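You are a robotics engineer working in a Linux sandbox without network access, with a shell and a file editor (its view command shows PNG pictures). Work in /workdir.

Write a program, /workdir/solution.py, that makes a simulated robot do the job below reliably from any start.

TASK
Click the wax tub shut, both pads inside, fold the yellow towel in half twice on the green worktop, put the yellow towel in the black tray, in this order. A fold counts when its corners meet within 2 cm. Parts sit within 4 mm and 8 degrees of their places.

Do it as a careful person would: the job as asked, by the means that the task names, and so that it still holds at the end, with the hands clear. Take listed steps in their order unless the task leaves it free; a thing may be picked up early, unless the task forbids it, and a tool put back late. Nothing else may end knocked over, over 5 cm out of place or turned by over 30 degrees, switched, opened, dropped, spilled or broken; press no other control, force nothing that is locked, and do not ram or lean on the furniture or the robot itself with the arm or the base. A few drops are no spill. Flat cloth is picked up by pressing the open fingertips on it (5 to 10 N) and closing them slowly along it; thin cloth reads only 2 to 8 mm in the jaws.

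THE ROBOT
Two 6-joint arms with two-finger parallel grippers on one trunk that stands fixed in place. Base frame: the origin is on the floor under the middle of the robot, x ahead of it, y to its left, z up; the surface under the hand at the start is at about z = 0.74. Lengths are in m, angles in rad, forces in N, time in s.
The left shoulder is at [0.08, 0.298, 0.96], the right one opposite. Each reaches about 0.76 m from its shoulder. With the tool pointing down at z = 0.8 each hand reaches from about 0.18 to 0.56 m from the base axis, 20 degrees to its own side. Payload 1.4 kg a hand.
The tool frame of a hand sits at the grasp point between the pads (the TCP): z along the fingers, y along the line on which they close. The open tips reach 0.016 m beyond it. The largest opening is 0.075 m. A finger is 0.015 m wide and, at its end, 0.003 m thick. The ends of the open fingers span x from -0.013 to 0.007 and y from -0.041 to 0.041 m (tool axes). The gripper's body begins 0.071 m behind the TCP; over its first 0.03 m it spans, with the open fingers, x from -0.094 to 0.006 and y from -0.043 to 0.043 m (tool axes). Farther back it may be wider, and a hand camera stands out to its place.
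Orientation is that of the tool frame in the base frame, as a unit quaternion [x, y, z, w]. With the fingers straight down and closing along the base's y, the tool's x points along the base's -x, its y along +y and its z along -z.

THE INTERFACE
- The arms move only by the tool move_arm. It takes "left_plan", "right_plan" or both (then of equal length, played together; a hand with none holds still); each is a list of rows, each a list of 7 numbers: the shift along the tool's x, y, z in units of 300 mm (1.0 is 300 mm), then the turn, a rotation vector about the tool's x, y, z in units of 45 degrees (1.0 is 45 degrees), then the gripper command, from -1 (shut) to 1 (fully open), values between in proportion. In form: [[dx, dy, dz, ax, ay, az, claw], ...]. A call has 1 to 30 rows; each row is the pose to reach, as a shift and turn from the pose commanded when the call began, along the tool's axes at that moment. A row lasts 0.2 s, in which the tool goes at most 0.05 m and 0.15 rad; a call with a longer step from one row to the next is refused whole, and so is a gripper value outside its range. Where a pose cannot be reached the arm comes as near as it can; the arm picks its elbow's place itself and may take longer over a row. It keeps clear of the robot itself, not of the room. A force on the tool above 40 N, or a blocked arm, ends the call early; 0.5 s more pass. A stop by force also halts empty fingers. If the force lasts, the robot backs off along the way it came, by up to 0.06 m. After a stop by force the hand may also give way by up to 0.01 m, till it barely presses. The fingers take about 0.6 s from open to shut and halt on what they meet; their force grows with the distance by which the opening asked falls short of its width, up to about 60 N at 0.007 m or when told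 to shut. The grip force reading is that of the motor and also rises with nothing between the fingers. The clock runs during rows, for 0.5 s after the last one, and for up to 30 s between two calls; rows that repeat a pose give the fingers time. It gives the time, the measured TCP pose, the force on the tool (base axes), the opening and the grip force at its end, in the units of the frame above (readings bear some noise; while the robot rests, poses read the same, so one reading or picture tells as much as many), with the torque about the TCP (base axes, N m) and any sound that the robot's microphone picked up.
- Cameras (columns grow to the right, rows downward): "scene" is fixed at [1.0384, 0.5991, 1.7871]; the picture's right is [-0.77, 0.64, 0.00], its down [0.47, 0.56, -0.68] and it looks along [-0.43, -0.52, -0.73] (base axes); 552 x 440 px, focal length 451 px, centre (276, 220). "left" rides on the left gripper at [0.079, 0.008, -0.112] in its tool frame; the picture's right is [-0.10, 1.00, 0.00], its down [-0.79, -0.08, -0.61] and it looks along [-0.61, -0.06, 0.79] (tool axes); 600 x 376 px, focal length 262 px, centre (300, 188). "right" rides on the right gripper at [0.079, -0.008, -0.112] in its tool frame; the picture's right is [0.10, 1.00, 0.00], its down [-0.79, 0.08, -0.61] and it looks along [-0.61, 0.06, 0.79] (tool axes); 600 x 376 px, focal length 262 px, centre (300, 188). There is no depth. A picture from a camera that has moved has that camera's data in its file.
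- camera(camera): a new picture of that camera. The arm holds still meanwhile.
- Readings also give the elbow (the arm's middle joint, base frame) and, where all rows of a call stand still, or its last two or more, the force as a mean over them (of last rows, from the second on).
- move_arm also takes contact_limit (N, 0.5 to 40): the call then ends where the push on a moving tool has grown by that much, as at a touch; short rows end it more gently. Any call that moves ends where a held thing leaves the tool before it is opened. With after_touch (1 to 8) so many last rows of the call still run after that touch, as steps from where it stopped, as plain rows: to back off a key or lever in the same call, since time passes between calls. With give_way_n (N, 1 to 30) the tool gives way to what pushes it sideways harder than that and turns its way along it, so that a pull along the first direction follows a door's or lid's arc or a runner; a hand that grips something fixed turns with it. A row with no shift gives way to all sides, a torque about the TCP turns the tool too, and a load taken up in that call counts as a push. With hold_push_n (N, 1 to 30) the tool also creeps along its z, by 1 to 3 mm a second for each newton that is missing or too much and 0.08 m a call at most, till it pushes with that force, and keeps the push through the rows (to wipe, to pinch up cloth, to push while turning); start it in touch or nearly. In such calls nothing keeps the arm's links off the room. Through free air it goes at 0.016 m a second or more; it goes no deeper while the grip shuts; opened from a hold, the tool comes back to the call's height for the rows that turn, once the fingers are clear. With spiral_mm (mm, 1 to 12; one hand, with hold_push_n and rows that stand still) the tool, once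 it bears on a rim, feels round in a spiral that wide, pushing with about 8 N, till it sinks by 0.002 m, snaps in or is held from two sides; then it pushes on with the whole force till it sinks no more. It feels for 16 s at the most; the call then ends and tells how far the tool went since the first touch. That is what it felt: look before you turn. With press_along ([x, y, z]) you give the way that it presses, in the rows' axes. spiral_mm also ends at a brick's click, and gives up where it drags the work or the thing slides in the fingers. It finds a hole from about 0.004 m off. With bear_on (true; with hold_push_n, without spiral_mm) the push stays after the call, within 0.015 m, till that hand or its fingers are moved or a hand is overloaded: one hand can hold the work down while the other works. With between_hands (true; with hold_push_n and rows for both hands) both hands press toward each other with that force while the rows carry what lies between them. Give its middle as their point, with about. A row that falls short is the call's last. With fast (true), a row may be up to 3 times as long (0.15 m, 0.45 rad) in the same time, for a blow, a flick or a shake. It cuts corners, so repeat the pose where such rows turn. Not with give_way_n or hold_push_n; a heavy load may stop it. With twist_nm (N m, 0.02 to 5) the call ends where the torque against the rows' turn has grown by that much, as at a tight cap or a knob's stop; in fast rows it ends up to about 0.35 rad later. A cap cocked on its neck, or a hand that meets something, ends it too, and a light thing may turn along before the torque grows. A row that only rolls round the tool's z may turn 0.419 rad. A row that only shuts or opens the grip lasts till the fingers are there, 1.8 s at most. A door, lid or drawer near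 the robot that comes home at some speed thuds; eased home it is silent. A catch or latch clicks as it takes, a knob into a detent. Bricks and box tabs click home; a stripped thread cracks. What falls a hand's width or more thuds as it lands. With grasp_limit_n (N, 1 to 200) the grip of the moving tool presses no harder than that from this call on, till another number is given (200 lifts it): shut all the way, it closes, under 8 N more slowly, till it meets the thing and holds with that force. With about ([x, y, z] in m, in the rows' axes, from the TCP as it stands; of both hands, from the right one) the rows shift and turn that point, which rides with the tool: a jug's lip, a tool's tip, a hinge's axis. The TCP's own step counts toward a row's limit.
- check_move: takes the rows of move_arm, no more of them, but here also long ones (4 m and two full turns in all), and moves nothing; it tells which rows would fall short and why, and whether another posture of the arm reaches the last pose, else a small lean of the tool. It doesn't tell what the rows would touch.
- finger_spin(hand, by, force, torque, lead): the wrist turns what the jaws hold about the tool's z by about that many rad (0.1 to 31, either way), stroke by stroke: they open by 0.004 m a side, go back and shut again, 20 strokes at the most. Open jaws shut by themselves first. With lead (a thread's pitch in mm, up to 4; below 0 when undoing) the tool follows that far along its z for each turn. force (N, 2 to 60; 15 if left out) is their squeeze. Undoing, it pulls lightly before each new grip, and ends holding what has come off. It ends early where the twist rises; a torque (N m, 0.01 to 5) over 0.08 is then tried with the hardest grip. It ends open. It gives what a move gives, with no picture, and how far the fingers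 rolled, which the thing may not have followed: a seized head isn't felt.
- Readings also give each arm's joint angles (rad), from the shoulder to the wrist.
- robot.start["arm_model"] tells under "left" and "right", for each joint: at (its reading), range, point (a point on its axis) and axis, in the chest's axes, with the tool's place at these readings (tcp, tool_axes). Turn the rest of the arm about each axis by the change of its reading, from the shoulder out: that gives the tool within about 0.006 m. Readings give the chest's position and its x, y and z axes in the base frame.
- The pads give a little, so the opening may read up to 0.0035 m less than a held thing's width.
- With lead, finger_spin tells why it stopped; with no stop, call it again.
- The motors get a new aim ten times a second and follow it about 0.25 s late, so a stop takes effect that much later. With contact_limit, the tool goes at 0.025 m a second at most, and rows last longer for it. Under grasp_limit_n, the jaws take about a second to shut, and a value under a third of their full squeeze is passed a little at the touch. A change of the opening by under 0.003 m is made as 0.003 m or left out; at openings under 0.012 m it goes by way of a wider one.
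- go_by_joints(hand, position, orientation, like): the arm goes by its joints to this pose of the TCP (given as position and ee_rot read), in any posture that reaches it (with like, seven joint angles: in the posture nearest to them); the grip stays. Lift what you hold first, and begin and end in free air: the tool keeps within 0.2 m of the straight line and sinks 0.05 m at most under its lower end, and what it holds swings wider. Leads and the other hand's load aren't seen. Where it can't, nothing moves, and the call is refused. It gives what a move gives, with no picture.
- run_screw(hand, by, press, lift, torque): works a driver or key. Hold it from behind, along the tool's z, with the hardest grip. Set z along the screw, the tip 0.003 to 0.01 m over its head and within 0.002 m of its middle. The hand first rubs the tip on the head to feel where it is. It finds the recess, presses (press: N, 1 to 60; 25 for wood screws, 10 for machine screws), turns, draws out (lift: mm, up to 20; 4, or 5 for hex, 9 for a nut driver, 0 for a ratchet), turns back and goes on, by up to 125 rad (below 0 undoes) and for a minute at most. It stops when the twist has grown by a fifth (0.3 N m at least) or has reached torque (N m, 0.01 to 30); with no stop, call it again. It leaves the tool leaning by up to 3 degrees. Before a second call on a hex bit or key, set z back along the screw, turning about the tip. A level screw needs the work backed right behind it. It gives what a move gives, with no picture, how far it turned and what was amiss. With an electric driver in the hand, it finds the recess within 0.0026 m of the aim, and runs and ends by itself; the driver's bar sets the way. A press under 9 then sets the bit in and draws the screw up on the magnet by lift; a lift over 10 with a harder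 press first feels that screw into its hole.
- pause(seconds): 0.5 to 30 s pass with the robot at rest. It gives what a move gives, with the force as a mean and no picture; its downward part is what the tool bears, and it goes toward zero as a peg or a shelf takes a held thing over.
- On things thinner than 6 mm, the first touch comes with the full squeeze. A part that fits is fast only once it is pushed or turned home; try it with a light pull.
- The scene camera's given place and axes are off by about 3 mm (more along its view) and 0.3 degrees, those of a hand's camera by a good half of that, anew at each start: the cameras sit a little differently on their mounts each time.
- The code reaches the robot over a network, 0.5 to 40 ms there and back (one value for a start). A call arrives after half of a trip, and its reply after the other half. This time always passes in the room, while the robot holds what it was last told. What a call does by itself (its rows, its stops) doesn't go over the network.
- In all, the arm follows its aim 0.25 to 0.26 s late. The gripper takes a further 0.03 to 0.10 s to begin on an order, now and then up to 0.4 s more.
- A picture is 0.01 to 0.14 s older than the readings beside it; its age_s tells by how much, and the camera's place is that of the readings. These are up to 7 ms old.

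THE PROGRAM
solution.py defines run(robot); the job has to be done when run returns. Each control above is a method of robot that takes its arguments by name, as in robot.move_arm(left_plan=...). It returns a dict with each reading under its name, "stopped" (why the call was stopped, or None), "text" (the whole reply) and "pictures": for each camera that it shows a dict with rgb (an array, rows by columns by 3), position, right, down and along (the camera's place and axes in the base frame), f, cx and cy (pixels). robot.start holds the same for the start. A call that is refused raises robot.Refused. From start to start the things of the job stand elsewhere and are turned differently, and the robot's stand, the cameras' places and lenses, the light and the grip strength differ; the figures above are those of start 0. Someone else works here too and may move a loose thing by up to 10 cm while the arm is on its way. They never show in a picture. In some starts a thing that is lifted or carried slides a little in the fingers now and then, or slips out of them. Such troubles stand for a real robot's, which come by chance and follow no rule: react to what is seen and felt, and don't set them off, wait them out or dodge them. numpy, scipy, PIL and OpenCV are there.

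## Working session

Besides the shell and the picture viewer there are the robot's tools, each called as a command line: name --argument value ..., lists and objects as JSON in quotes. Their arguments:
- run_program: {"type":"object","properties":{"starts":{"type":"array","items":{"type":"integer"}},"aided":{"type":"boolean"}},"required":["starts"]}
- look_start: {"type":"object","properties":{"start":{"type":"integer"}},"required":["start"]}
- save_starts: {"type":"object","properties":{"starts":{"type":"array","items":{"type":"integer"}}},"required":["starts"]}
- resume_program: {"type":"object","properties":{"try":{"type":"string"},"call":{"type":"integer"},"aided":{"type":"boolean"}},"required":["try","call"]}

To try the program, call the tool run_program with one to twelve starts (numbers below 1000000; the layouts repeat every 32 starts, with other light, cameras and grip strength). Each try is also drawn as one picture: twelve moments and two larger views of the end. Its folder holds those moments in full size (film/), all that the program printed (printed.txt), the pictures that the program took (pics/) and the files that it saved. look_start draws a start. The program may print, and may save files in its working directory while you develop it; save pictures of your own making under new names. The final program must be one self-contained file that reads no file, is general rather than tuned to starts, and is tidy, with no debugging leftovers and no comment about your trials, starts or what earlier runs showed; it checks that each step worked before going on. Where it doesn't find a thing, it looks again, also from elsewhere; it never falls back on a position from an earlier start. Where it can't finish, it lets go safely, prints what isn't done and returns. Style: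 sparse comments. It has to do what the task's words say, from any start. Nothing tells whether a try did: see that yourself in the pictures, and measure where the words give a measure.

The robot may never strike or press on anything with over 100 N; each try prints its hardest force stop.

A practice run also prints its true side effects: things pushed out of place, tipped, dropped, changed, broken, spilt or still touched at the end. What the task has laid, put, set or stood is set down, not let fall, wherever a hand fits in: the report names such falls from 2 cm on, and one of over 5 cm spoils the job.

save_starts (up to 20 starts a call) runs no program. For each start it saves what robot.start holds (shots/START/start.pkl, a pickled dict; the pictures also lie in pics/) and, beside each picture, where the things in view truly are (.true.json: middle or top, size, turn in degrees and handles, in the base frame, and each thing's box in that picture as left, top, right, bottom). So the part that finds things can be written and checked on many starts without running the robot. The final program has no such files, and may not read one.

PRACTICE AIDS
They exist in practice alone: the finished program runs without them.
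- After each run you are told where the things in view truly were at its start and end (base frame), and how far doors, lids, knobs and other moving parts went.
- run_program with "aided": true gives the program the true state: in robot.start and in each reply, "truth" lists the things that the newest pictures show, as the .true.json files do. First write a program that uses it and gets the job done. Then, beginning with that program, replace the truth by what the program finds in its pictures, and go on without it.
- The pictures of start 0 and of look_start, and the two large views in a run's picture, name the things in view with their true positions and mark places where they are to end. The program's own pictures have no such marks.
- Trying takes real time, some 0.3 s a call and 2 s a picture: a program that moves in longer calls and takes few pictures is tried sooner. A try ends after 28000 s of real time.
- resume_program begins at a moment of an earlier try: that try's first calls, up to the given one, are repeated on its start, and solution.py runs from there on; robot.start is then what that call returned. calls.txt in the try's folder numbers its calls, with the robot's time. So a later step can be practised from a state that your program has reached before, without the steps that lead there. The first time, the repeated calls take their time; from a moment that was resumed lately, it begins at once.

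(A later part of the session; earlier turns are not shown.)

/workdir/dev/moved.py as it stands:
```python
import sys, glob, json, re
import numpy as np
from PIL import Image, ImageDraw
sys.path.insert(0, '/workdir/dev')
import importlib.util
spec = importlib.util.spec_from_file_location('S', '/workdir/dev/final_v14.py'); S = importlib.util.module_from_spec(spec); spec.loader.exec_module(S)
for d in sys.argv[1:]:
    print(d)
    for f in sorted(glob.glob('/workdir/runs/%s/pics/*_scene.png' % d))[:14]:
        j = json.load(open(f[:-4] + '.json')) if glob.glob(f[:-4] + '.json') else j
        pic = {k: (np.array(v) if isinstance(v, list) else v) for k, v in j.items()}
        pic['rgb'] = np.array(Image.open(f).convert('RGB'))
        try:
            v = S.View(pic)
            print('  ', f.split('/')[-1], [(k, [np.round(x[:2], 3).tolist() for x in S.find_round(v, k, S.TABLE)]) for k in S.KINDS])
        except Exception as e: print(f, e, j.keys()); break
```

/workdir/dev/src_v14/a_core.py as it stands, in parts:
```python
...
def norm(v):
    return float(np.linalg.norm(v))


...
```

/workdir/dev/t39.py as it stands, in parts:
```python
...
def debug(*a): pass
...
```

```bash
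cd /workdir && for d in runs/096_* runs/097_* runs/124_*; do echo $d; cut -c1-230 $d/debug.txt | tail -22; done; grep -E "TOWEL|lift|shut|pressed|over|mid|trailing|STOWED|MARK" runs/161_start608/debug.txt | sed -n '/MARK stow/,$p' | cut -c1-200
```

```text
runs/096_start237
 118.9 STOWED | r tip [ 431.5 -340.   879.1] F [ 0.1 -0.2 -1.2] w 40.3 g 0
 118.9    TOWEL STOWED [[530, -208, 752], [527, -196, 756], [541, -218, 765], [528, -205, 747]] 0.777 0.27
 120.7 stowed [[-89.5, -95.3], [109.9, 103.4]]
 120.7 MARK smooth 104
 120.7 REL before   A(  2, -3, 5) B( -1,  9, 9) C( 13,-13,18) D [72.4 92.9] max 26
 125.6 down [ 525.5 -266.7  760. ] | r tip [ 524.  -264.7  760.1] F [0.3 0.4 1.5] w 0.0 g 39
 125.6 REL down     A(  2, -3, 5) B(  0,  8, 9) C( 14,-14,19) D [72.4 92.9] max 26
 127.0 drawn [ 525.5 -254.7  760. ] | r tip [ 525.2 -255.1  761.6] F [-4.3 -1.1  0. ] w 0.0 g 39
 127.0 REL drawn    A(  2, -3, 5) B( -1,  8, 9) C( 14,-13,18) D [71.4 96.9] max 26
 128.6 REL up       A(  3, -3, 5) B( -1,  8, 9) C( 14,-13,18) D [70.4 96.9] max 26
 131.9 down [ 525.5 -256.7  760. ] | r tip [ 522.  -255.7  758.8] F [-1.2  0.1  2. ] w 0.0 g 39
 131.9 REL down     A(  3, -3, 5) B( -1,  8, 9) C( 15,-15,20) D [70.4 96.9] max 28
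 133.2 drawn [ 525.5 -244.7  760. ] | r tip [ 522.4 -246.5  759. ] F [-0.4 -0.3 -0.3] w 0.0 g 39
 133.2 REL drawn    A(  3, -3, 6) B( -1,  7, 9) C( 16,-15,20) D [ 68.4 105.9] max 28
 134.8 REL up       A(  3, -3, 5) B(  0,  7, 9) C( 15,-13,18) D [ 68.4 105.9] max 25
 138.0 down [ 525.5 -246.7  756. ] | r tip [ 521.7 -246.6  757.7] F [0.  0.2 2.3] w 0.0 g 38
 138.0 REL down     A(  2, -4, 6) B( -1,  7,10) C( 15,-15,20) D [ 69.4 105.9] max 27
 139.4 drawn [ 525.5 -234.7  756. ] | r tip [ 525.  -236.2  757.6] F [-5.8 -0.5  2. ] w 0.0 g 39
 139.4 REL drawn    A(  3, -3, 6) B( -1,  7, 9) C( 16,-14,20) D [ 70.4 114.9] max 27
 140.9 REL up       A(  3, -3, 5) B( -1,  7, 9) C( 16,-12,19) D [ 71.4 114.9] max 25
 142.2 SMOOTH | r tip [ 545.5 -233.7  868.8] F [-8.2 -1.  -3.4] w 0.0 g 38
 142.2    TOWEL SMOOTH [[530, -186, 752], [526, -176, 756], [543, -195, 766], [527, -183, 747]] 0.777 0.27
runs/097_start257
 121.8 STOWED | r tip [ 478.7 -385.9  879.9] F [-0.4  0.7 -1. ] w 39.8 g 0
 121.8    TOWEL STOWED [[590, -259, 752], [591, -252, 755], [599, -273, 763], [591, -263, 747]] 0.774 0.27
 123.8 stowed [[-83.5, -95.1], [99.1, 93.3]]
 123.8 MARK smooth 106
 123.8 REL before   A( -1,  4, 5) B(  0, 11, 8) C(  8,-10,16) D [88.4 85.3] max 22
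 129.0 down [ 561.5 -326.   760. ] | r tip [ 557.6 -326.   759.8] F [-0.5  0.1  1.9] w 0.0 g 42
 129.0 REL down     A(  0,  4, 5) B(  0, 11, 8) C(  9,-10,16) D [88.4 85.3] max 23
 130.3 drawn [ 561.5 -314.   760. ] | r tip [ 560.2 -315.6  759.7] F [ 1.3 -1.1  0.5] w 0.0 g 41
 130.3 REL drawn    A( -1,  3, 5) B(  0, 11, 8) C(  9,-10,16) D [88.4 87.3] max 23
 131.9 REL up       A(  0,  3, 5) B(  0, 11, 8) C(  9,-10,16) D [87.4 87.3] max 23
 135.1 down [ 561.5 -316.   760. ] | r tip [ 558.2 -315.5  758.4] F [ 0.9 -0.2  1. ] w 0.0 g 42
 135.1 REL down     A(  0,  3, 5) B(  0, 11, 8) C(  9,-10,17) D [87.4 87.3] max 23
 136.5 drawn [ 561.5 -304.   760. ] | r tip [ 561.9 -305.8  761.1] F [ 6.  -1.3 -0.5] w 0.0 g 42
 136.5 REL drawn    A( -1,  3, 5) B( -1, 11, 8) C(  9,-10,16) D [86.4 97.3] max 23
 138.1 REL up       A( -1,  4, 5) B( -1, 11, 8) C(  9, -9,16) D [86.4 96.3] max 22
 141.4 down [ 561.5 -306.   756. ] | r tip [ 559.4 -305.5  755.1] F [3.8 0.1 2.7] w 0.0 g 42
 141.4 REL down     A(  0,  4, 5) B(  0, 11, 9) C(  9,-10,18) D [85.4 96.3] max 23
 142.8 drawn [ 561.5 -294.   756. ] | r tip [ 560.  -296.6  757. ] F [ 5.9 -1.   0.2] w 0.0 g 42
 142.8 REL drawn    A( -1,  4, 5) B( -1, 11, 8) C(  9, -9,17) D [ 85.4 104.3] max 22
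 144.4 REL up       A(  0,  4, 5) B(  0, 11, 8) C( 10, -9,16) D [ 84.4 104.3] max 22
 145.8 SMOOTH | r tip [ 557.1 -296.6  871.6] F [-7.1  0.4 -2.5] w 0.0 g 41
 145.8    TOWEL SMOOTH [[587, -240, 752], [587, -233, 755], [597, -253, 763], [587, -244, 747]] 0.774 0.27
runs/124_start401
 170.8    TOWEL before [[536, -256, 752], [537, -254, 758], [549, -278, 764], [536, -253, 747]] 0.774 0.26
 171.7 anchored [-0.2  0.  -0.2]
 177.1 down | r tip [ 488.4 -321.5  762.6] F [ 0.8 -0.1  0.7] w 0.0 g 38
 178.6 stroked | r tip [ 486.7 -311.8  760.5] F [ 5.2 -0.1 -0.5] w 0.0 g 37
 182.0    TOWEL after [[535, -254, 752], [535, -252, 758], [548, -275, 764], [534, -251, 747]] 0.774 0.26
 182.0 STROKE (0.06, 0.045, 0.019, 0.012) moved [[-1, 2, 0], [-2, 2, 0], [-1, 3, 0], [-2, 2, 0]] rel [[1, -3, 5], [1, -1, 11], [14, -24, 17]]
 186.1 down | r tip [ 485.9 -320.5  759.9] F [-0.5  0.7  2.6] w 0.0 g 38
 187.8 stroked | r tip [ 487.2 -309.2  759.7] F [ 0.1 -0.9  0.6] w 0.0 g 37
 191.2    TOWEL after [[533, -241, 752], [533, -239, 758], [547, -262, 764], [532, -238, 747]] 0.774 0.26
 191.2 STROKE (0.06, 0.045, 0.016, 0.012) moved [[-2, 13, 0], [-2, 13, 0], [-1, 13, 0], [-2, 13, 0]] rel [[1, -3, 5], [1, -1, 11], [15, -24, 17]]
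 195.3 down | r tip [ 485.2 -307.1  758.3] F [0.4 0.  1.5] w 0.0 g 37
 197.0 stroked | r tip [ 485.9 -296.9  757.1] F [ 2.7 -0.9  1.3] w 0.0 g 37
 200.4    TOWEL after [[532, -232, 752], [533, -230, 758], [546, -252, 764], [532, -229, 747]] 0.774 0.26
 200.4 STROKE (0.06, 0.045, 0.013, 0.012) moved [[-1, 9, 0], [0, 9, 0], [-1, 10, 0], [0, 9, 0]] rel [[0, -3, 5], [1, -1, 11], [14, -23, 17]]
 204.8 down | r tip [ 483.6 -296.6  756.8] F [0.4 0.2 2.6] w 0.0 g 37
 206.5 stroked | r tip [ 485.6 -287.6  756.2] F [ 0.1 -1.2  2.5] w 0.0 g 37
 209.9    TOWEL after [[533, -226, 752], [533, -225, 757], [547, -244, 765], [531, -225, 747]] 0.774 0.26
 209.9 STROKE (0.06, 0.045, 0.01, 0.012) moved [[1, 6, 0], [0, 5, -1], [1, 8, 1], [-1, 4, 0]] rel [[2, -1, 5], [2, 0, 10], [16, -19, 18]]
 214.2 down | r tip [ 483.2 -289.7  754.7] F [-0.7 -0.1  3.8] w 0.0 g 37
 216.0 stroked | r tip [ 487.4 -281.3  755.4] F [-5.6 -2.1  3.2] w 0.0 g 37
 219.5    TOWEL after [[534, -226, 751], [533, -225, 756], [550, -238, 771], [532, -225, 746]] 0.774 0.26
 219.5 STROKE (0.06, 0.045, 0.007, 0.012) moved [[1, 0, -1], [0, 0, -1], [3, 6, 6], [1, 0, -1]] rel [[2, -1, 5], [1, 0, 10], [18, -13, 25]]
 114.7 MARK stow 96
 117.5    TOWEL  [[504, -4, 748], [510, 1, 750], [495, -7, 762], [502, -4, 743]] 0.774 0.26
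 130.2 pressed | r tip [ 401.9 -162.1  747.6] F [0.1 0.4 8.7] w 74.4 g 0
 136.2 shut | r tip [ 398.7 -152.4  748.6] F [ 0.8 -0.6  3.7] w 12.0 g 60
 137.5 lift | r tip [ 396.2 -153.1  780.3] F [-0.5 -0.2 -2.1] w 12.0 g 58
 138.8    TOWEL lift [[498, -19, 748], [503, -14, 750], [489, -24, 762], [496, -20, 743]] 0.82 0.21
 144.7 over | r tip [ 433.8 -404.6  809.3] F [-5.7  2.3 -0.7] w 11.8 g 58
 145.9    TOWEL over [[547, -299, 752], [551, -295, 755], [550, -312, 767], [544, -302, 747]] 0.851 0.2
 147.7 mid | r tip [ 434.5 -440.4  773.8] F [-3.9  1.6 -0.1] w 11.8 g 58
 148.9    TOWEL mid [[542, -308, 752], [546, -304, 755], [545, -321, 767], [539, -311, 747]] 0.815 0.22
 148.9 trailing 92.3
 153.6 STOWED | r tip [ 435.7 -440.2  879. ] F [-1.1  0.3 -2.1] w 40.4 g 0
 154.8    TOWEL STOWED [[542, -308, 752], [546, -304, 755], [545, -321, 767], [539, -311, 747]] 0.773 0.27
```

```bash
cd /workdir && cat > dev/t61.py <<'E'
import sys,glob,re,numpy as np
np.set_printoptions(precision=1,suppress=True,linewidth=250)
G={}
for d in sorted(glob.glob('/workdir/runs/*_start*')):
    try: T=open(d+'/debug.txt').read()
    except: continue
    if 'PROBE' not in T or 'TOWEL STOWED' not in T or 'TOWEL FOLD2' not in T: continue
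    P=re.findall(r'PROBE (.*)',T)
    if len(P)>1: continue
    g=lambda tag:[np.array(eval(x),float) for x in re.findall(r'TOWEL %s (\[\[.*\]\])'%tag,T)]
    F2,S=g('FOLD2')[-1],g('STOWED')[-1]
    a=0
    if g('FOLD1'):
        F1=g('FOLD1')[-1]; l=F1[3,:2]-F1[2,:2]; l/=np.linalg.norm(l)
    else: l=np.array([0,1.])
    M=np.array([[l[1],-l[0],0],[*l,0],[0,0,1]])
    b=((F2[:3]-F2[3])@M.T); e=S[:3]-S[3]
    G.setdefault(P[0],[]).append((d.split('/')[-1][:3],np.r_[(e-b)[:,:2].ravel(),(e[1]-e[2])[:2],e[2,2]]))
print(' '*40,'dAx dAy dBx dBy dCx dCy gx gy Cz')
for k,L in sorted(G.items()):
    R=np.array([r for _,r in L]); print(k.ljust(28),len(R),sorted(set(n for n,_ in L))[:4],R.mean(0),R.std(0))
E
python3 dev/t61.py
```

```text
                                         dAx dAy dBx dBy dCx dCy gx gy Cz
0.028 0.058 0.17             12 ['155'] [ 0.  -4.4  1.8 -0.9  7.3 -5.6 -3.9 12.2 16.8] [3.9 5.2 3.4 5.9 2.8 6.9 3.8 2.2 1.3]
0.028 0.058 0.26             29 ['134', '136', '138', '139'] [ 0.7  0.7  1.4  1.5  7.  -2.2 -3.4 11.7 17.4] [2.4 1.8 2.3 1.8 2.7 2.6 4.2 2.1 1.7]
0.028 0.064 0.24             12 ['157'] [ 0.2 -0.2  1.3  2.1  6.5 -2.8 -3.4 11.8 17.5] [1.3 3.6 2.5 5.2 3.5 6.  2.9 2.3 1.4]
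0.028 0.068 0.22             48 ['156', '158', '159', '160'] [ 0.7  0.5  0.6  4.   6.5 -1.1 -4.8 12.8 17. ] [1.9 2.5 2.6 2.9 2.7 3.3 2.2 2.  1.4]
```

```bash
cd /workdir && for d in $(ls runs | sed 's/_start.*//' | sort -u); do f=$(ls -d runs/${d}_* | head -1); n=$(ls -d runs/${d}_* | wc -l); l=$(sed -n '/def stow/,/take_side\|approach/p' $f/solution.py 2>/dev/null | grep -E "Hold\(" | head -1 | cut -c9-170); [ -n "$l" ] && echo "$l"; done | uniq -c; grep -h VARIANT runs/*/debug.txt | sed 's/^ *[0-9.]* //' | sort | uniq -c | sort -rn | head -50 | cut -c1-170
```

```text
      5 hold = Hold(arm, corners[2] - ahead * along, left, heading(ahead))
      5 hold = Hold(arm, corners[2] - ahead * back, left, heading(ahead), P.get('bite4', 0.06) + 0.004 * attempt, P.get('tilt4', 0.2))
      1 hold = Hold(arm, corners[2] - ahead * back, left, heading(ahead), P.get('bite4', 0.068), P.get('tilt4', 0.2))
      5 hold = Hold(arm, corners[2] - ahead * back, left, heading(ahead), 0.068, P.get('tilt4', 0.2))
      6 hold = Hold(arm, corners[2] - ahead * back, left, heading(ahead), P.get('bite4', 0.068), P.get('tilt4', 0.2))
     12 hold = Hold(arm, corners[2] - ahead * back, left, heading(ahead), P.get('bite4', 0.056), P.get('tilt4', 0.2))
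      1 hold = Hold(arm, corners[2] - ahead * back, left, heading(ahead), P.get('bite4', 0.058), P.get('tilt4', 0.26))
      2 hold = Hold(arm, (corners[1] + corners[2]) / 2, left, heading(ahead), 0.058, 0.26)
     10 hold = Hold(arm, (corners[1] + corners[2]) / 2 - ahead * P.get('back', 0), left, heading(ahead), 0.058, 0.26)
      5 hold = Hold(arm, (corners[1] + corners[2]) / 2 - ahead * nearer, left, heading(ahead), 0.058, 0.26)
     19 hold = Hold(arm, (corners[1] + corners[2]) / 2 - ahead * nearer, left, heading(ahead), P.get('bite', 0.058), P.get('tilt', 0.26))
      3 hold = Hold(arm, (corners[1] + corners[2]) / 2 - ahead * nearer, left, heading(ahead), 0.068, 0.2)
      1 hold = Hold(arm, (corners[1] + corners[2]) / 2 - ahead * nearer, left, heading(ahead), 0.063, 0.23)
      5 hold = Hold(arm, (corners[1] + corners[2]) / 2 - ahead * nearer, left, heading(ahead), P.get('bite4', 0.058), P.get('tilt4', 0.26))
      3 hold = Hold(arm, (corners[1] + corners[2]) / 2 - ahead * nearer, left, heading(ahead), *((0.058, 0.26) if self.tries == 1 else (0.068, 0.2)))
     54 hold = Hold(arm, (corners[1] + corners[2]) / 2 - ahead * nearer, left, heading(ahead), bite, tilt)
    150 VARIANT {'notub': 1}
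    127 VARIANT {}
     12 VARIANT {'notub': 1, 'r1': (0.151, 0.152), 'k1': (0.12, 0.15), 'lim1': (-0.03, 0.036), 'r2': 0.1425, 'k2': 0.1, 'lim2': (-0.01, 0.036), 'sh': 0.005, 'dx': 0.001}
     12 VARIANT {'notub': 1, 'r1': (0.149, 0.1495), 'g2': (0.042, 0.14), 'r2': 0.145, 'dx': 0.002}
     12 VARIANT {'notub': 1, 'r1': (0.146, 0.1475), 'k1': (0.11, 0.14), 'lim1': (-0.03, 0.03), 'r2': 0.142, 'k2': 0.1, 'lim2': (-0.01, 0.036), 'sh': 0.005}
     12 VARIANT {'notub': 1, 'r1': (0.145, 0.147), 'k1': (0, 0.14), 'lim1': (-0.03, 0.03), 'r2': 0.142, 'k2': 0.1, 'lim2': (-0.01, 0.036), 'sh': 0.006}
     12 VARIANT {'notub': 1, 'grip': (0.028, 0.068, 0.22), 'least': (0.008, 0.0077)}
     12 VARIANT {'notub': 1, 'grip': (0.028, 0.064, 0.24), 'least': (0.008, 0.0077)}
     12 VARIANT {'notub': 1, 'grip': (0.028, 0.058, 0.17), 'least': (0.008, 0.0077)}
     10 VARIANT {'notub': 1, 'r1': (0.15, 0.1495), 'g2': (0.042, 0.14), 'insets': (0.012, 0.022)}
     10 VARIANT 
      8 VARIANT {'notub': 1, 'r1': (0.147, 0.141), 'k1': 0.15, 'lim1': (-0.03, 0.03), 'r2': 0.137, 'k2': 0.1, 'lim2': (0, 0.021), 'sh': 0.006}
      8 VARIANT {'notub': 1, 'r1': (0.144, 0.146), 'k1': (0.1, 0.14), 'lim1': (-0.03, 0.03), 'r2': 0.143, 'k2': 0.1, 'lim2': (-0.01, 0.036), 'sh': 0.006}
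      6 VARIANT {'notub': 1, 'radius': 0.142, 'low': 0.022}
      5 VARIANT {'notub': 1, 'scoop': 0.45, 'sink': 0.2}
      4 VARIANT {'notub': 1, 'stow': (0.058, 0.45)}
      4 VARIANT {'notub': 1, 'stow': (0.05, 0.55), 'carry': 0.4}
      4 VARIANT {'notub': 1, 'sink': 0.25}
      4 VARIANT {'notub': 1, 'roll': 0.3, 'carry': 0.4}
      3 VARIANT {'undos': 7, 'undo': 0.03, 'probes': [(0.028, 0.058, 0.26), (0.016, 0.058, 0.26), (0.04, 0.058, 0.26), (0.004, 0.058, 0.26), (0.028, 0.068, 0.2), (0.028, 
      3 VARIANT {'notub': 1, 'scoop': 0.45}
      2 VARIANT {'undos': 2, 'undo': 0.0129}
      2 VARIANT radius=.128,high=.09,tilt4=.2
      2 VARIANT bite3=0.05, along3=0.22, tilt3=0.3, lay=0.3
      2 VARIANT back=.085,lean=0,bite4=.06,high=.15
      2 VARIANT back=.085,lean=.4,bite4=.068,high=.15
      2 VARIANT back=.055,lean=0,bite4=.06,high=.09
      2 VARIANT back=.055,lean=.4,bite4=.068,high=.09
      1 VARIANT {'undos': 2}
      1 VARIANT {'strokes': [(0.06, 0.045, 0.019, 0.012, 0.0), (0.06, 0.045, 0.016, 0.012, 0.0), (0.06, 0.045, 0.013, 0.012, 0.0), (0.06, 0.045, 0.01, 0.012, 0.0), (0.06,
      1 VARIANT {'notub': 1, 'once': 1}
      1 VARIANT {'notub': 1, 'once': 1, 'radius': 0.129, 'tilt4': 0.3}
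      1 VARIANT {'notub': 1, 'once': 1, 'radius': 0.129, 'slide4': 1}
      1 VARIANT {'notub': 1, 'once': 1, 'radius': 0.122, 'tilt4': 0.3}
      1 VARIANT {'notub': 1, 'once': 1, 'radius': 0.122, 'tilt4': 0.1}
      1 VARIANT {'notub': 1, 'once': 1, 'radius': 0.122, 'high': 0.07}
      1 VARIANT {'notub': 1, 'once': 1, 'radius': 0.118, 'tilt4': 0.1}
      1 VARIANT {'notub': 1, 'once': 1, 'radius': 0.118, 'high': 0.07, 'slide2': 1}
      1 VARIANT {'draw': 1}
      1 VARIANT list=[(.056,.14),(.048,.08),(.038,.1),(.048,.14),(.048,.2),(.038,.2)]
      1 VARIANT list=[(.048,.2),(.038,.2),(.048,.14),(.038,.1),(.048,.08),(.056,.14)]
      1 VARIANT list=[(.048,.14),(.056,.14),(.048,.2),(.048,.08),(.038,.2),(.038,.1)]
      1 VARIANT list=[(.038,.1),(.048,.14),(.038,.2),(.048,.2),(.056,.14),(.048,.08)]
      1 VARIANT bite3=0.045, along3=0.22, tilt3=0.55, slide=0.025, lay=0.55
      1 VARIANT bite3=0.04, along3=0.15, tilt3=0.4, lay=0.4
      1 VARIANT back=.085,lean=0
      1 VARIANT back=.085,lean=.45
      1 VARIANT back=.05,lean=0
      1 VARIANT back=.05,lean=.45
      1 VARIANT 098_start269 back=.052
```

```bash
cd /workdir && sed -n '/MARK second_fold/,$p' runs/161_start608/debug.txt | cut -c1-190 | grep -vE "TOWEL (laid|refine)|TEXT"; cat > dev/t62.py <<'E'
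import sys,glob,re,pickle,numpy as np
np.set_printoptions(precision=2,suppress=True,linewidth=250)
rows=[]
num=lambda s:np.array(s.split(),float)
for d in sorted(sum([glob.glob('/workdir/runs/%s_*'%a) for a in sys.argv[1].split(',')],[])):
    try: T=open(d+'/debug.txt').read()
    except: continue
    G=lambda tag:[np.array(eval(x),float) for x in re.findall(r'TOWEL %s (\[\[.*\]\])'%tag,T)]
    if not (G('FOLD1') and G('FOLD2') and G('STOWED')) or len(re.findall('PROBE',T))!=1: continue
    F1,F2,S,L,O,Mi=[G(t)[-1] for t in('FOLD1','FOLD2','STOWED','lift','over','mid')]
    l=F1[3,:2]-F1[2,:2]; l/=np.linalg.norm(l); M=np.array([[l[1],-l[0],0],[*l,0],[0,0,1]])
    s=T[T.index('MARK stow'):]
    sh=re.findall(r'shut \| r tip \[(.*?)\].* w ([\d.]+)',s)[-1]; pr=re.findall(r'pressed \| r tip \[(.*?)\] F \[(.*?)\]',s)[-1]
    st=num(re.findall(r'STOWED \| r tip \[(.*?)\]',s)[-1]); ov=num(re.findall(r'over \| r tip \[(.*?)\]',s)[-1]); mid=num(re.findall(r'mid \| r tip \[(.*?)\]',s)[-1])
    b=(F2[:3]-F2[3])@M.T; li=(L[:3]-L[3])@M.T; o=O[:3]-O[3]; mi=Mi[:3]-Mi[3]; e=S[:3]-S[3]
    g=(num(sh[0])-F2[3])@M.T
    rows.append(dict(name=d[14:],turn=np.degrees(np.arctan2(-l[0],l[1])),w=float(sh[1]),gx=g[0],gy=g[1],px=num(sh[0])[0],py=num(sh[0])[1],fz=num(pr[1])[2],dx=ov[0]-num(sh[0])[0],dy=ov[1]-num(sh[0])[1],ovz=ov[2],midz=mid[2],tx=ov[0],ty=ov[1],
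      trail=float(re.findall(r'trailing (\S+)',s)[0]),Cy2=b[2,1],Cx2=b[2,0],gap2=b[1,1]-b[2,1],d_lift=li[2,1]-b[2,1],d_over=o[2,1]-li[2,1],d_mid=mi[2,1]-o[2,1],d_end=e[2,1]-mi[2,1],dCy=e[2,1]-b[2,1],
      x_lift=li[2,0]-b[2,0],x_over=o[2,0]-li[2,0],x_rest=e[2,0]-o[2,0],dCx=e[2,0]-b[2,0],g_lift=li[1,1]-li[2,1],g_over=o[1,1]-o[2,1],gap=e[1,1]-e[2,1],Cy=e[2,1],Cx=e[2,0]))
K=[k for k in rows[0] if k!='name']; V={k:np.array([r[k] for r in rows]) for k in K}
print(len(rows)); print(' '.join('%s %.1f(%.1f)'%(k,V[k].mean(),V[k].std()) for k in K))
for y in ('dCy','d_lift','d_over','d_mid','dCx','gap','Cy2'):
    c=sorted([(np.corrcoef(V[y],V[k])[0,1],k) for k in K if k!=y],key=lambda t:-abs(t[0]))[:9]
    print(y,' '.join('%s %.2f'%(k,r) for r,k in c))
pickle.dump(V,open('/tmp/V.pkl','wb'))
E
python3 dev/t62.py 156,158,159,161
```

```text
  67.6 MARK second_fold 59
  71.6 find [[287.6, 110.2], [343.9, -251.3], [520.3, -227.4], [472.5, 132.3]] [ 6.4 -1.8  3.3  6.5]
  71.6    TOWEL  [[475, 128, 748], [523, -210, 756], [517, -227, 745], [472, 128, 743]] 0.761 0.5
  71.6 pitch 0.0
  71.6 room 31.0
  75.6 approach right [ 438.3 -239.2  748. ] [ 440.7 -234.3  748. ]
  78.0 approach right [ 440.7 -234.3  748. ] [ 439.3 -234.3  748. ]
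  83.9 pressed | r tip [ 434.1 -217.   742.3] F [1.1 0.2 8.9] w 47.5 g 0
  94.0 shut | r tip [ 430.7 -210.8  745.4] F [-0.7 -0.4  4. ] w 7.4 g 34
  95.3 lift | r tip [ 430.7 -210.3  777.9] F [-0.5  0.4 -2.1] w 6.8 g 29
  96.5    TOWEL lift [[478, 116, 748], [513, -228, 770], [496, -236, 769], [475, 116, 743]] 0.806 0.47
  96.5 back 83.9
  99.5 corner scene right [501.8  -0.4 748. ]
  99.5    TOWEL far [[504, -4, 748], [514, -246, 882], [494, -253, 880], [502, -4, 743]] 0.912 0.33
  99.5 back 86.8
 103.3 refine right 2 -0.5
 105.3 miss [[-2.6, 0.0, -1.5]]
 108.5 left [[-1.3, -0.3, -1.7]]
 109.8 overhang right [16, 'h'] radius 147.0
 109.8 laid | r tip [419.9 -48.6 766. ] F [-2.7 -2.3  0.1] w 6.6 g 29
 109.8 lean -11.086835913129883
 113.5 FOLD2 | r tip [422.9 -67.2 859.1] F [ 0.4  0.8 -1. ] w 54.5 g 0
 114.7    TOWEL FOLD2 [[504, -4, 748], [510, 1, 750], [495, -7, 762], [502, -4, 743]] 0.774 0.26
 114.7 MARK stow 96
 117.5 find [[323.2, -25.7], [351.5, -198.8], [540.6, -176.7], [508.5, 6.6]] [-4.3 10.6  6.4  8.4]
 117.5    TOWEL  [[504, -4, 748], [510, 1, 750], [495, -7, 762], [502, -4, 743]] 0.774 0.26
 117.5 PROBE 0.028 0.068 0.22
 117.5 room 77.8
 121.7 approach right [ 418.4 -192.5  756. ] [ 410.9 -190.3  756. ]
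 124.1 approach right [ 410.9 -190.3  756. ] [ 409.5 -190.1  756. ]
 130.2 pressed | r tip [ 401.9 -162.1  747.6] F [0.1 0.4 8.7] w 74.4 g 0
 136.2 shut | r tip [ 398.7 -152.4  748.6] F [ 0.8 -0.6  3.7] w 12.0 g 60
 137.5 lift | r tip [ 396.2 -153.1  780.3] F [-0.5 -0.2 -2.1] w 12.0 g 58
 138.8    TOWEL lift [[498, -19, 748], [503, -14, 750], [489, -24, 762], [496, -20, 743]] 0.82 0.21
 144.7 over | r tip [ 433.8 -404.6  809.3] F [-5.7  2.3 -0.7] w 11.8 g 58
 145.9    TOWEL over [[547, -299, 752], [551, -295, 755], [550, -312, 767], [544, -302, 747]] 0.851 0.2
 147.7 mid | r tip [ 434.5 -440.4  773.8] F [-3.9  1.6 -0.1] w 11.8 g 58
 148.9    TOWEL mid [[542, -308, 752], [546, -304, 755], [545, -321, 767], [539, -311, 747]] 0.815 0.22
 148.9 trailing 92.3
 153.6 STOWED | r tip [ 435.7 -440.2  879. ] F [-1.1  0.3 -2.1] w 40.4 g 0
 154.8    TOWEL STOWED [[542, -308, 752], [546, -304, 755], [545, -321, 767], [539, -311, 747]] 0.773 0.27
 156.8 stowed [[-77.3, -98.9], [106.0, 89.5]]
47
turn 7.3(3.5) w 12.8(0.6) gx -119.9(3.8) gy -133.9(5.3) px 407.1(19.0) py -138.1(61.0) fz 9.7(1.1) dx -13.0(45.5) dy -259.8(13.4) ovz 808.2(1.1) midz 773.9(1.2) tx 394.1(44.6) ty -397.9(67.4) trail 96.3(7.1) Cy2 -2.8(5.6) Cx2 -2.4(2.6) gap2 7.7(3.0) d_lift 0.2(0.6) d_over -0.1(3.2) d_mid -0.3(0.8) d_end -0.9(0.7) dCy -1.1(3.4) x_lift 0.2(1.3) x_over 6.8(2.6) x_rest -0.5(0.7) dCx 6.5(2.7) g_lift 7.6(3.0) g_over 12.0(2.2) gap 12.7(2.0) Cy -3.9(6.1) Cx 4.1(3.0)
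dCy d_over 0.95 d_lift 0.67 x_over -0.66 Cx2 0.49 dCx -0.47 Cy 0.43 x_lift 0.37 gap2 0.29 turn -0.24
d_lift dCy 0.67 d_over 0.53 x_over -0.52 Cx2 0.51 dCx -0.41 g_over -0.26 dy 0.21 Cy2 -0.21 gap2 0.19
d_over dCy 0.95 x_over -0.74 dCx -0.59 d_lift 0.53 Cy 0.46 Cx2 0.38 d_mid -0.38 x_lift 0.31 gap2 0.30
d_mid Cx 0.56 dCx 0.46 x_over 0.41 d_over -0.38 Cy -0.30 w 0.27 d_end -0.24 midz 0.24 x_rest 0.22
dCx x_over 0.84 Cx 0.59 d_over -0.59 dCy -0.47 d_mid 0.46 d_lift -0.41 Cx2 -0.38 py 0.33 d_end 0.33
gap g_over 0.93 g_lift 0.79 gap2 0.73 Cy -0.44 Cy2 -0.42 gy -0.37 dx 0.32 x_rest 0.31 tx 0.23
Cy2 Cy 0.84 gy 0.75 x_rest -0.61 gap -0.42 g_over -0.38 gap2 -0.37 g_lift -0.31 dy -0.27 d_lift -0.21
```

run_program --starts '[1156,1157,1158,1159,1160,1161,1162,1163,1164,1165,1166,1167]'

```text
start 1156: the program ran to its end; ended at 311 s after 256 calls; force stops 0; side effects: none; picture: runs/171_start1156/film.png
truly, at the start (base frame, m): wax tub middle [0.419, 0.174, 0.772], turned 169.0 degrees; wax pad middle [0.602, 0.212, 0.748], turned 180.0 degrees; wax pad middle [0.515, 0.113, 0.748], turned 36.0 degrees; tub lid middle [0.298, 0.3, 0.747], turned 16.0 degrees; yellow towel middle [0.476, -0.146, 0.744], its own corners [[0.281, 0.003, 0.744], [0.318, -0.339, 0.743], [0.673, -0.303, 0.745], [0.632, 0.05, 0.744]], 98% lying open; green worktop top [0.602, -0.15, 0.74], turned -90.0 degrees; black tray top [0.46, -0.5, 0.744], turned -90.0 degrees; red tray middle [0.36, 0.76, 0.753], turned -90.0 degrees
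truly, at the end (base frame, m): wax tub middle [0.419, 0.174, 0.772], turned 170.0 degrees; tub lid middle [0.419, 0.174, 0.799], turned -4.0 degrees; yellow towel middle [0.458, -0.51, 0.756], its own corners [[0.535, -0.425, 0.753], [0.528, -0.407, 0.752], [0.533, -0.419, 0.763], [0.533, -0.416, 0.748]], 26% lying open; green worktop top [0.602, -0.15, 0.74], turned -90.0 degrees; black tray top [0.46, -0.5, 0.744], turned -90.0 degrees; black tray middle [0.46, -0.5, 0.76], turned -90.0 degrees; red tray middle [0.36, 0.76, 0.753], turned -90.0 degrees

start 1157: the program ran to its end; ended at 298 s after 266 calls; force stops 0; side effects: none; picture: runs/171_start1157/film.png
truly, at the start (base frame, m): wax tub middle [0.343, 0.304, 0.772], turned -173.0 degrees; wax pad middle [0.528, 0.32, 0.748], turned 60.0 degrees; wax pad middle [0.434, 0.446, 0.748], turned -103.0 degrees; tub lid middle [0.209, 0.316, 0.747], turned -86.0 degrees; yellow towel middle [0.45, 0.013, 0.744], its own corners [[0.25, 0.155, 0.744], [0.299, -0.185, 0.743], [0.652, -0.137, 0.745], [0.599, 0.214, 0.744]], 98% lying open; green worktop top [0.502, 0.0, 0.74], turned -90.0 degrees; black tray top [0.36, -0.35, 0.744], turned -90.0 degrees; black tray middle [0.36, -0.35, 0.76], turned -90.0 degrees
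truly, at the end (base frame, m): wax tub middle [0.341, 0.304, 0.772], turned -174.0 degrees; tub lid middle [0.341, 0.304, 0.799], turned -73.0 degrees; yellow towel middle [0.365, -0.358, 0.756], its own corners [[0.439, -0.262, 0.752], [0.442, -0.257, 0.755], [0.443, -0.273, 0.766], [0.44, -0.265, 0.747]], 26% lying open; green worktop top [0.502, 0.0, 0.74], turned -90.0 degrees; black tray top [0.36, -0.35, 0.744], turned -90.0 degrees; black tray middle [0.36, -0.35, 0.76], turned -90.0 degrees

start 1158: the program ran to its end; ended at 301 s after 259 calls; force stops 0; side effects: none; picture: runs/171_start1158/film.png
truly, at the start (base frame, m): wax tub middle [0.393, 0.368, 0.772], turned -162.0 degrees; wax pad middle [0.691, 0.274, 0.748], turned 167.0 degrees; wax pad middle [0.41, 0.271, 0.748], turned 81.0 degrees; tub lid middle [0.443, 0.183, 0.747], turned 58.0 degrees; yellow towel middle [0.58, -0.044, 0.744], its own corners [[0.381, 0.1, 0.744], [0.426, -0.241, 0.743], [0.781, -0.197, 0.745], [0.731, 0.156, 0.744]], 98% lying open; green worktop top [0.652, -0.05, 0.74], turned -90.0 degrees; black tray top [0.51, -0.4, 0.744], turned -90.0 degrees
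truly, at the end (base frame, m): wax tub middle [0.391, 0.368, 0.772], turned -162.0 degrees; tub lid middle [0.391, 0.368, 0.799], turned 87.0 degrees; yellow towel middle [0.513, -0.404, 0.756], its own corners [[0.593, -0.316, 0.752], [0.588, -0.306, 0.754], [0.595, -0.321, 0.764], [0.59, -0.311, 0.747]], 26% lying open; green worktop top [0.652, -0.05, 0.74], turned -90.0 degrees; black tray top [0.51, -0.4, 0.744], turned -90.0 degrees; black tray middle [0.51, -0.4, 0.76], turned -90.0 degrees

start 1159: the program ran to its end; ended at 304 s after 275 calls; force stops 0; side effects: none; picture: runs/171_start1159/film.png
truly, at the start (base frame, m): wax tub middle [0.348, 0.074, 0.772], turned -9.0 degrees; wax pad middle [0.602, 0.16, 0.748], turned -11.0 degrees; wax pad middle [0.492, 0.323, 0.748], turned -154.0 degrees; tub lid middle [0.326, 0.177, 0.747], turned -41.0 degrees; yellow towel middle [0.472, -0.128, 0.744], its own corners [[0.272, 0.014, 0.744], [0.32, -0.326, 0.743], [0.674, -0.278, 0.745], [0.621, 0.073, 0.744]], 98% lying open; green worktop top [0.602, -0.15, 0.74], turned -90.0 degrees; black tray top [0.46, -0.5, 0.744], turned -90.0 degrees; red tray middle [0.36, 0.76, 0.753], turned -90.0 degrees
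truly, at the end (base frame, m): wax tub middle [0.347, 0.075, 0.772], turned -9.0 degrees; tub lid middle [0.347, 0.075, 0.799], turned -95.0 degrees; yellow towel middle [0.461, -0.509, 0.756], its own corners [[0.543, -0.428, 0.752], [0.545, -0.417, 0.751], [0.549, -0.426, 0.764], [0.544, -0.427, 0.747]], 26% lying open; green worktop top [0.602, -0.15, 0.74], turned -90.0 degrees; black tray top [0.46, -0.5, 0.744], turned -90.0 degrees; black tray middle [0.46, -0.5, 0.76], turned -90.0 degrees

start 1160: the program ran to its end; ended at 290 s after 236 calls; force stops 0; side effects: none; picture: runs/171_start1160/film.png
truly, at the start (base frame, m): wax tub middle [0.557, 0.339, 0.772], turned 72.0 degrees; wax pad middle [0.404, 0.113, 0.748], turned 67.0 degrees; wax pad middle [0.491, 0.164, 0.748], turned -9.0 degrees; tub lid middle [0.35, 0.249, 0.747], turned 66.0 degrees; yellow towel middle [0.513, -0.146, 0.744], its own corners [[0.32, 0.005, 0.744], [0.352, -0.336, 0.743], [0.708, -0.306, 0.745], [0.672, 0.048, 0.744]], 97% lying open; green worktop top [0.602, -0.15, 0.74], turned -90.0 degrees; black tray top [0.46, -0.5, 0.744], turned -90.0 degrees
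truly, at the end (base frame, m): wax tub middle [0.557, 0.339, 0.772], turned 71.0 degrees; tub lid middle [0.557, 0.339, 0.799], turned -179.0 degrees; yellow towel middle [0.467, -0.513, 0.756], its own corners [[0.548, -0.428, 0.752], [0.547, -0.414, 0.753], [0.55, -0.427, 0.764], [0.546, -0.426, 0.747]], 26% lying open; green worktop top [0.602, -0.15, 0.74], turned -90.0 degrees; black tray top [0.46, -0.5, 0.744], turned -90.0 degrees; black tray middle [0.46, -0.5, 0.76], turned -90.0 degrees

start 1161: the program ran to its end; ended at 280 s after 268 calls; force stops 0; side effects: none; picture: runs/171_start1161/film.png
truly, at the start (base frame, m): wax tub middle [0.337, 0.311, 0.772], turned 58.0 degrees; wax pad middle [0.194, 0.422, 0.748], turned -1.0 degrees; wax pad middle [0.479, 0.297, 0.748], turned -117.0 degrees; tub lid middle [0.306, 0.437, 0.747], turned -92.0 degrees; yellow towel middle [0.501, 0.014, 0.744], its own corners [[0.3, 0.155, 0.744], [0.351, -0.185, 0.743], [0.704, -0.135, 0.745], [0.649, 0.216, 0.744]], 97% lying open; green worktop top [0.502, 0.0, 0.74], turned -90.0 degrees; black tray top [0.36, -0.35, 0.744], turned -90.0 degrees; black tray middle [0.36, -0.35, 0.76], turned -90.0 degrees
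truly, at the end (base frame, m): wax tub middle [0.337, 0.311, 0.772], turned 58.0 degrees; tub lid middle [0.337, 0.311, 0.799], turned -120.0 degrees; yellow towel middle [0.36, -0.355, 0.756], its own corners [[0.43, -0.257, 0.752], [0.433, -0.253, 0.757], [0.438, -0.266, 0.763], [0.427, -0.257, 0.747]], 27% lying open; green worktop top [0.502, 0.0, 0.74], turned -90.0 degrees; black tray top [0.36, -0.35, 0.744], turned -90.0 degrees; black tray middle [0.36, -0.35, 0.76], turned -90.0 degrees

start 1162: the program ran to its end; ended at 311 s after 293 calls; force stops 0; side effects: none; picture: runs/171_start1162/film.png
truly, at the start (base frame, m): wax tub middle [0.26, 0.135, 0.772], turned 89.0 degrees; wax pad middle [0.366, 0.168, 0.748], turned 50.0 degrees; wax pad middle [0.507, 0.201, 0.748], turned -69.0 degrees; tub lid middle [0.209, 0.361, 0.747], turned -91.0 degrees; yellow towel middle [0.499, -0.065, 0.744], its own corners [[0.315, 0.097, 0.744], [0.327, -0.246, 0.743], [0.684, -0.236, 0.745], [0.669, 0.119, 0.744]], 98% lying open; green worktop top [0.502, -0.1, 0.74], turned -90.0 degrees; black tray top [0.36, -0.45, 0.744], turned -90.0 degrees; black tray middle [0.36, -0.45, 0.76], turned -90.0 degrees
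truly, at the end (base frame, m): wax tub middle [0.261, 0.135, 0.772], turned 90.0 degrees; tub lid middle [0.261, 0.135, 0.799], turned -154.0 degrees; yellow towel middle [0.362, -0.452, 0.756], its own corners [[0.437, -0.359, 0.752], [0.44, -0.351, 0.754], [0.441, -0.367, 0.766], [0.435, -0.361, 0.747]], 27% lying open; green worktop top [0.502, -0.1, 0.74], turned -90.0 degrees; black tray top [0.36, -0.45, 0.744], turned -90.0 degrees; black tray middle [0.36, -0.45, 0.76], turned -90.0 degrees

start 1163: the program ran to its end; ended at 258 s after 243 calls; force stops 0; side effects: none; picture: runs/171_start1163/film.png
truly, at the start (base frame, m): wax tub middle [0.314, 0.168, 0.772], turned -32.0 degrees; wax pad middle [0.527, 0.285, 0.748], turned -125.0 degrees; wax pad middle [0.435, 0.248, 0.748], turned 85.0 degrees; tub lid middle [0.469, 0.447, 0.747], turned 31.0 degrees; yellow towel middle [0.502, -0.023, 0.744], its own corners [[0.306, 0.124, 0.744], [0.345, -0.217, 0.743], [0.7, -0.178, 0.745], [0.656, 0.175, 0.744]], 98% lying open; green worktop top [0.552, -0.05, 0.74], turned -90.0 degrees; black tray top [0.41, -0.4, 0.744], turned -90.0 degrees; black tray middle [0.41, -0.4, 0.76], turned -90.0 degrees
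truly, at the end (base frame, m): wax tub middle [0.314, 0.168, 0.772], turned -32.0 degrees; tub lid middle [0.314, 0.168, 0.799], turned -16.0 degrees; yellow towel middle [0.413, -0.403, 0.756], its own corners [[0.489, -0.311, 0.753], [0.489, -0.303, 0.758], [0.492, -0.317, 0.764], [0.489, -0.309, 0.747]], 26% lying open; green worktop top [0.552, -0.05, 0.74], turned -90.0 degrees; black tray top [0.41, -0.4, 0.744], turned -90.0 degrees; black tray middle [0.41, -0.4, 0.76], turned -90.0 degrees

start 1164: the program ran to its end; ended at 282 s after 266 calls; force stops 0; side effects: none; picture: runs/171_start1164/film.png
truly, at the start (base frame, m): wax tub middle [0.291, 0.423, 0.772], turned 179.0 degrees; wax pad middle [0.339, 0.567, 0.748], turned 116.0 degrees; wax pad middle [0.33, 0.327, 0.748], turned -132.0 degrees; tub lid middle [0.546, 0.355, 0.747], turned 164.0 degrees; yellow towel middle [0.479, 0.054, 0.744], its own corners [[0.289, 0.209, 0.744], [0.315, -0.134, 0.743], [0.671, -0.109, 0.745], [0.641, 0.245, 0.744]], 98% lying open; green worktop top [0.552, 0.05, 0.74], turned -90.0 degrees; black tray top [0.41, -0.3, 0.744], turned -90.0 degrees; black tray middle [0.41, -0.3, 0.76], turned -90.0 degrees
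truly, at the end (base frame, m): wax tub middle [0.291, 0.424, 0.772], turned 179.0 degrees; tub lid middle [0.291, 0.424, 0.799], turned 87.0 degrees; yellow towel middle [0.406, -0.308, 0.756], its own corners [[0.471, -0.209, 0.753], [0.476, -0.203, 0.756], [0.48, -0.217, 0.763], [0.474, -0.208, 0.747]], 26% lying open; green worktop top [0.552, 0.05, 0.74], turned -90.0 degrees; black tray top [0.41, -0.3, 0.744], turned -90.0 degrees; black tray middle [0.41, -0.3, 0.76], turned -90.0 degrees

start 1165: the program ran to its end; ended at 275 s after 255 calls; force stops 0; side effects: none; picture: runs/171_start1165/film.png
truly, at the start (base frame, m): wax tub middle [0.321, 0.298, 0.772], turned 103.0 degrees; wax pad middle [0.533, 0.477, 0.748], turned 91.0 degrees; wax pad middle [0.515, 0.34, 0.748], turned 45.0 degrees; tub lid middle [0.343, 0.492, 0.747], turned -7.0 degrees; yellow towel middle [0.552, 0.073, 0.744], its own corners [[0.38, 0.248, 0.744], [0.368, -0.095, 0.743], [0.725, -0.111, 0.745], [0.734, 0.245, 0.744]], 98% lying open; green worktop top [0.602, 0.05, 0.74], turned -90.0 degrees; black tray top [0.46, -0.3, 0.744], turned -90.0 degrees; black tray middle [0.46, -0.3, 0.76], turned -90.0 degrees
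truly, at the end (base frame, m): wax tub middle [0.316, 0.298, 0.772], turned 104.0 degrees; tub lid middle [0.316, 0.298, 0.799], turned -41.0 degrees; yellow towel middle [0.458, -0.304, 0.756], its own corners [[0.533, -0.208, 0.752], [0.528, -0.2, 0.756], [0.534, -0.215, 0.763], [0.53, -0.208, 0.747]], 26% lying open; green worktop top [0.602, 0.05, 0.74], turned -90.0 degrees; black tray top [0.46, -0.3, 0.744], turned -90.0 degrees; black tray middle [0.46, -0.3, 0.76], turned -90.0 degrees

start 1166: the program ran to its end; ended at 269 s after 241 calls; force stops 0; side effects: none; picture: runs/171_start1166/film.png
truly, at the start (base frame, m): wax tub middle [0.494, 0.206, 0.772], turned 133.0 degrees; wax pad middle [0.29, 0.193, 0.748], turned 155.0 degrees; wax pad middle [0.461, 0.355, 0.748], turned -132.0 degrees; tub lid middle [0.321, 0.313, 0.747], turned 43.0 degrees; yellow towel middle [0.458, -0.081, 0.744], its own corners [[0.256, 0.057, 0.744], [0.31, -0.281, 0.743], [0.663, -0.228, 0.745], [0.604, 0.123, 0.744]], 98% lying open; green worktop top [0.552, -0.1, 0.74], turned -90.0 degrees; black tray top [0.41, -0.45, 0.744], turned -90.0 degrees; red tray middle [0.31, 0.81, 0.753], turned -90.0 degrees
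truly, at the end (base frame, m): wax tub middle [0.492, 0.206, 0.772], turned 133.0 degrees; tub lid middle [0.492, 0.206, 0.799], turned 107.0 degrees; yellow towel middle [0.408, -0.461, 0.757], its own corners [[0.488, -0.378, 0.752], [0.489, -0.365, 0.752], [0.493, -0.374, 0.763], [0.487, -0.374, 0.747]], 26% lying open; green worktop top [0.552, -0.1, 0.74], turned -90.0 degrees; black tray top [0.41, -0.45, 0.744], turned -90.0 degrees; black tray middle [0.41, -0.45, 0.76], turned -90.0 degrees

start 1167: the program ran to its end; ended at 466 s after 496 calls; force stops 0; side effects: none; picture: runs/171_start1167/film.png
truly, at the start (base frame, m): wax tub middle [0.274, 0.189, 0.772], turned -72.0 degrees; wax pad middle [0.563, 0.268, 0.748], turned 122.0 degrees; wax pad middle [0.241, 0.109, 0.748], turned -9.0 degrees; tub lid middle [0.316, 0.079, 0.747], turned -176.0 degrees; yellow towel middle [0.492, -0.143, 0.744], its own corners [[0.287, -0.008, 0.744], [0.347, -0.346, 0.743], [0.699, -0.286, 0.745], [0.634, 0.064, 0.744]], 98% lying open; green worktop top [0.502, -0.15, 0.74], turned -90.0 degrees; black tray top [0.36, -0.5, 0.744], turned -90.0 degrees; black tray middle [0.36, -0.5, 0.76], turned -90.0 degrees
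truly, at the end (base frame, m): wax tub middle [0.271, 0.192, 0.772], turned -73.0 degrees; tub lid middle [0.271, 0.192, 0.799], turned -159.0 degrees; yellow towel middle [0.366, -0.509, 0.756], its own corners [[0.44, -0.42, 0.752], [0.443, -0.41, 0.752], [0.448, -0.421, 0.763], [0.442, -0.419, 0.747]], 26% lying open; green worktop top [0.502, -0.15, 0.74], turned -90.0 degrees; black tray top [0.36, -0.5, 0.744], turned -90.0 degrees; black tray middle [0.36, -0.5, 0.76], turned -90.0 degrees; red tray middle [0.26, 0.76, 0.753], turned -90.0 degrees
```

```bash
cd /workdir && cat runs/171_*/printed.txt; sed -i 's/\[:14\]/[:int(__import__("os").environ.get("N",14))]/' dev/moved.py; N=24 python3 dev/moved.py 171_start1167; ls runs/171_start1167/pics/*.png | sed 's/.*\///; s/.png//; s/_left/l/; s/_right/r/; s/_scene/S/' | tr '\n' ' '
```

```text
171_start1167
   000_scene.png [('pad', [[0.243, 0.104], [0.565, 0.262]]), ('lid', [[0.318, 0.075]]), ('tub', [[0.279, 0.181]])]
   001_scene.png [('pad', [[0.243, 0.104], [0.565, 0.262]]), ('lid', [[0.318, 0.075]]), ('tub', [[0.28, 0.18]])]
   197_scene.png [('pad', []), ('lid', []), ('tub', [[0.272, 0.187]])]
   199_scene.png [('pad', []), ('lid', []), ('tub', [[0.272, 0.188]])]
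   200_scene.png [('pad', []), ('lid', []), ('tub', [[0.272, 0.188]])]
   205_scene.png [('pad', [[0.238, 0.216]]), ('lid', [[0.376, 0.317]]), ('tub', [[0.273, 0.187]])]
   232_scene.png [('pad', [[0.236, 0.216]]), ('lid', []), ('tub', [[0.273, 0.187]])]
   255_scene.png [('pad', []), ('lid', []), ('tub', [[0.273, 0.188]])]
   257_scene.png [('pad', []), ('lid', []), ('tub', [[0.273, 0.188]])]
   258_scene.png [('pad', []), ('lid', []), ('tub', [[0.273, 0.188]])]
   263_scene.png [('pad', [[0.236, 0.216]]), ('lid', [[0.376, 0.317]]), ('tub', [[0.274, 0.186]])]
   293_scene.png [('pad', [[0.235, 0.217]]), ('lid', []), ('tub', [[0.273, 0.188]])]
   316_scene.png [('pad', []), ('lid', []), ('tub', [[0.273, 0.188]])]
   318_scene.png [('pad', []), ('lid', []), ('tub', [[0.272, 0.188]])]
   319_scene.png [('pad', []), ('lid', []), ('tub', [[0.272, 0.188]])]
   324_scene.png [('pad', [[0.236, 0.216]]), ('lid', [[0.376, 0.317]]), ('tub', [[0.273, 0.187]])]
   376_scene.png [('pad', []), ('lid', []), ('tub', [[0.272, 0.188]])]
   378_scene.png [('pad', []), ('lid', []), ('tub', [[0.273, 0.188]])]
   379_scene.png [('pad', []), ('lid', []), ('tub', [[0.272, 0.188]])]
   384_scene.png [('pad', [[0.235, 0.216]]), ('lid', [[0.379, 0.317]]), ('tub', [[0.274, 0.186]])]
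   412_scene.png [('pad', [[0.235, 0.217]]), ('lid', []), ('tub', [[0.274, 0.187]])]
   441_scene.png [('pad', []), ('lid', [[0.229, 0.223]]), ('tub', [[0.269, 0.191]])]
   442_scene.png [('pad', []), ('lid', [[0.229, 0.223]]), ('tub', [[0.269, 0.191]])]
   443_scene.png [('pad', []), ('lid', [[0.229, 0.223]]), ('tub', [[0.269, 0.191]])]
000l 000r 000S 001S 002l 003r 006l 007r 011l 012r 016l 017r 023l 042l 046l 049l 057l 062l 066l 077l 083l 092l 095l 099l 110l 116l 121l 125l 138l 144l 159l 163l 166l 175l 181l 184l 196l 197S 199S 200S 205S 209l 217l 221l 224l 231l 232S 237l 240l 254l 255S 257S 258S 263S 267l 275l 278l 282l 292l 293S 298l 301l 315l 316S 318S 319S 324S 328l 336l 339l 342l 351l 356l 360l 375l 376S 378S 379S 384S 388l 396l 399l 402l 411l 412S 417l 420l 429l 439l 441S 442S 443S 446l 447r 450l 451r 463S 464S 467l 468r 472l 473r 478S 479S 480S 483r 486r 495S 496S 499r 502r 506S 507S 510r 513r 523S 525S 527S 531S 532S 
```

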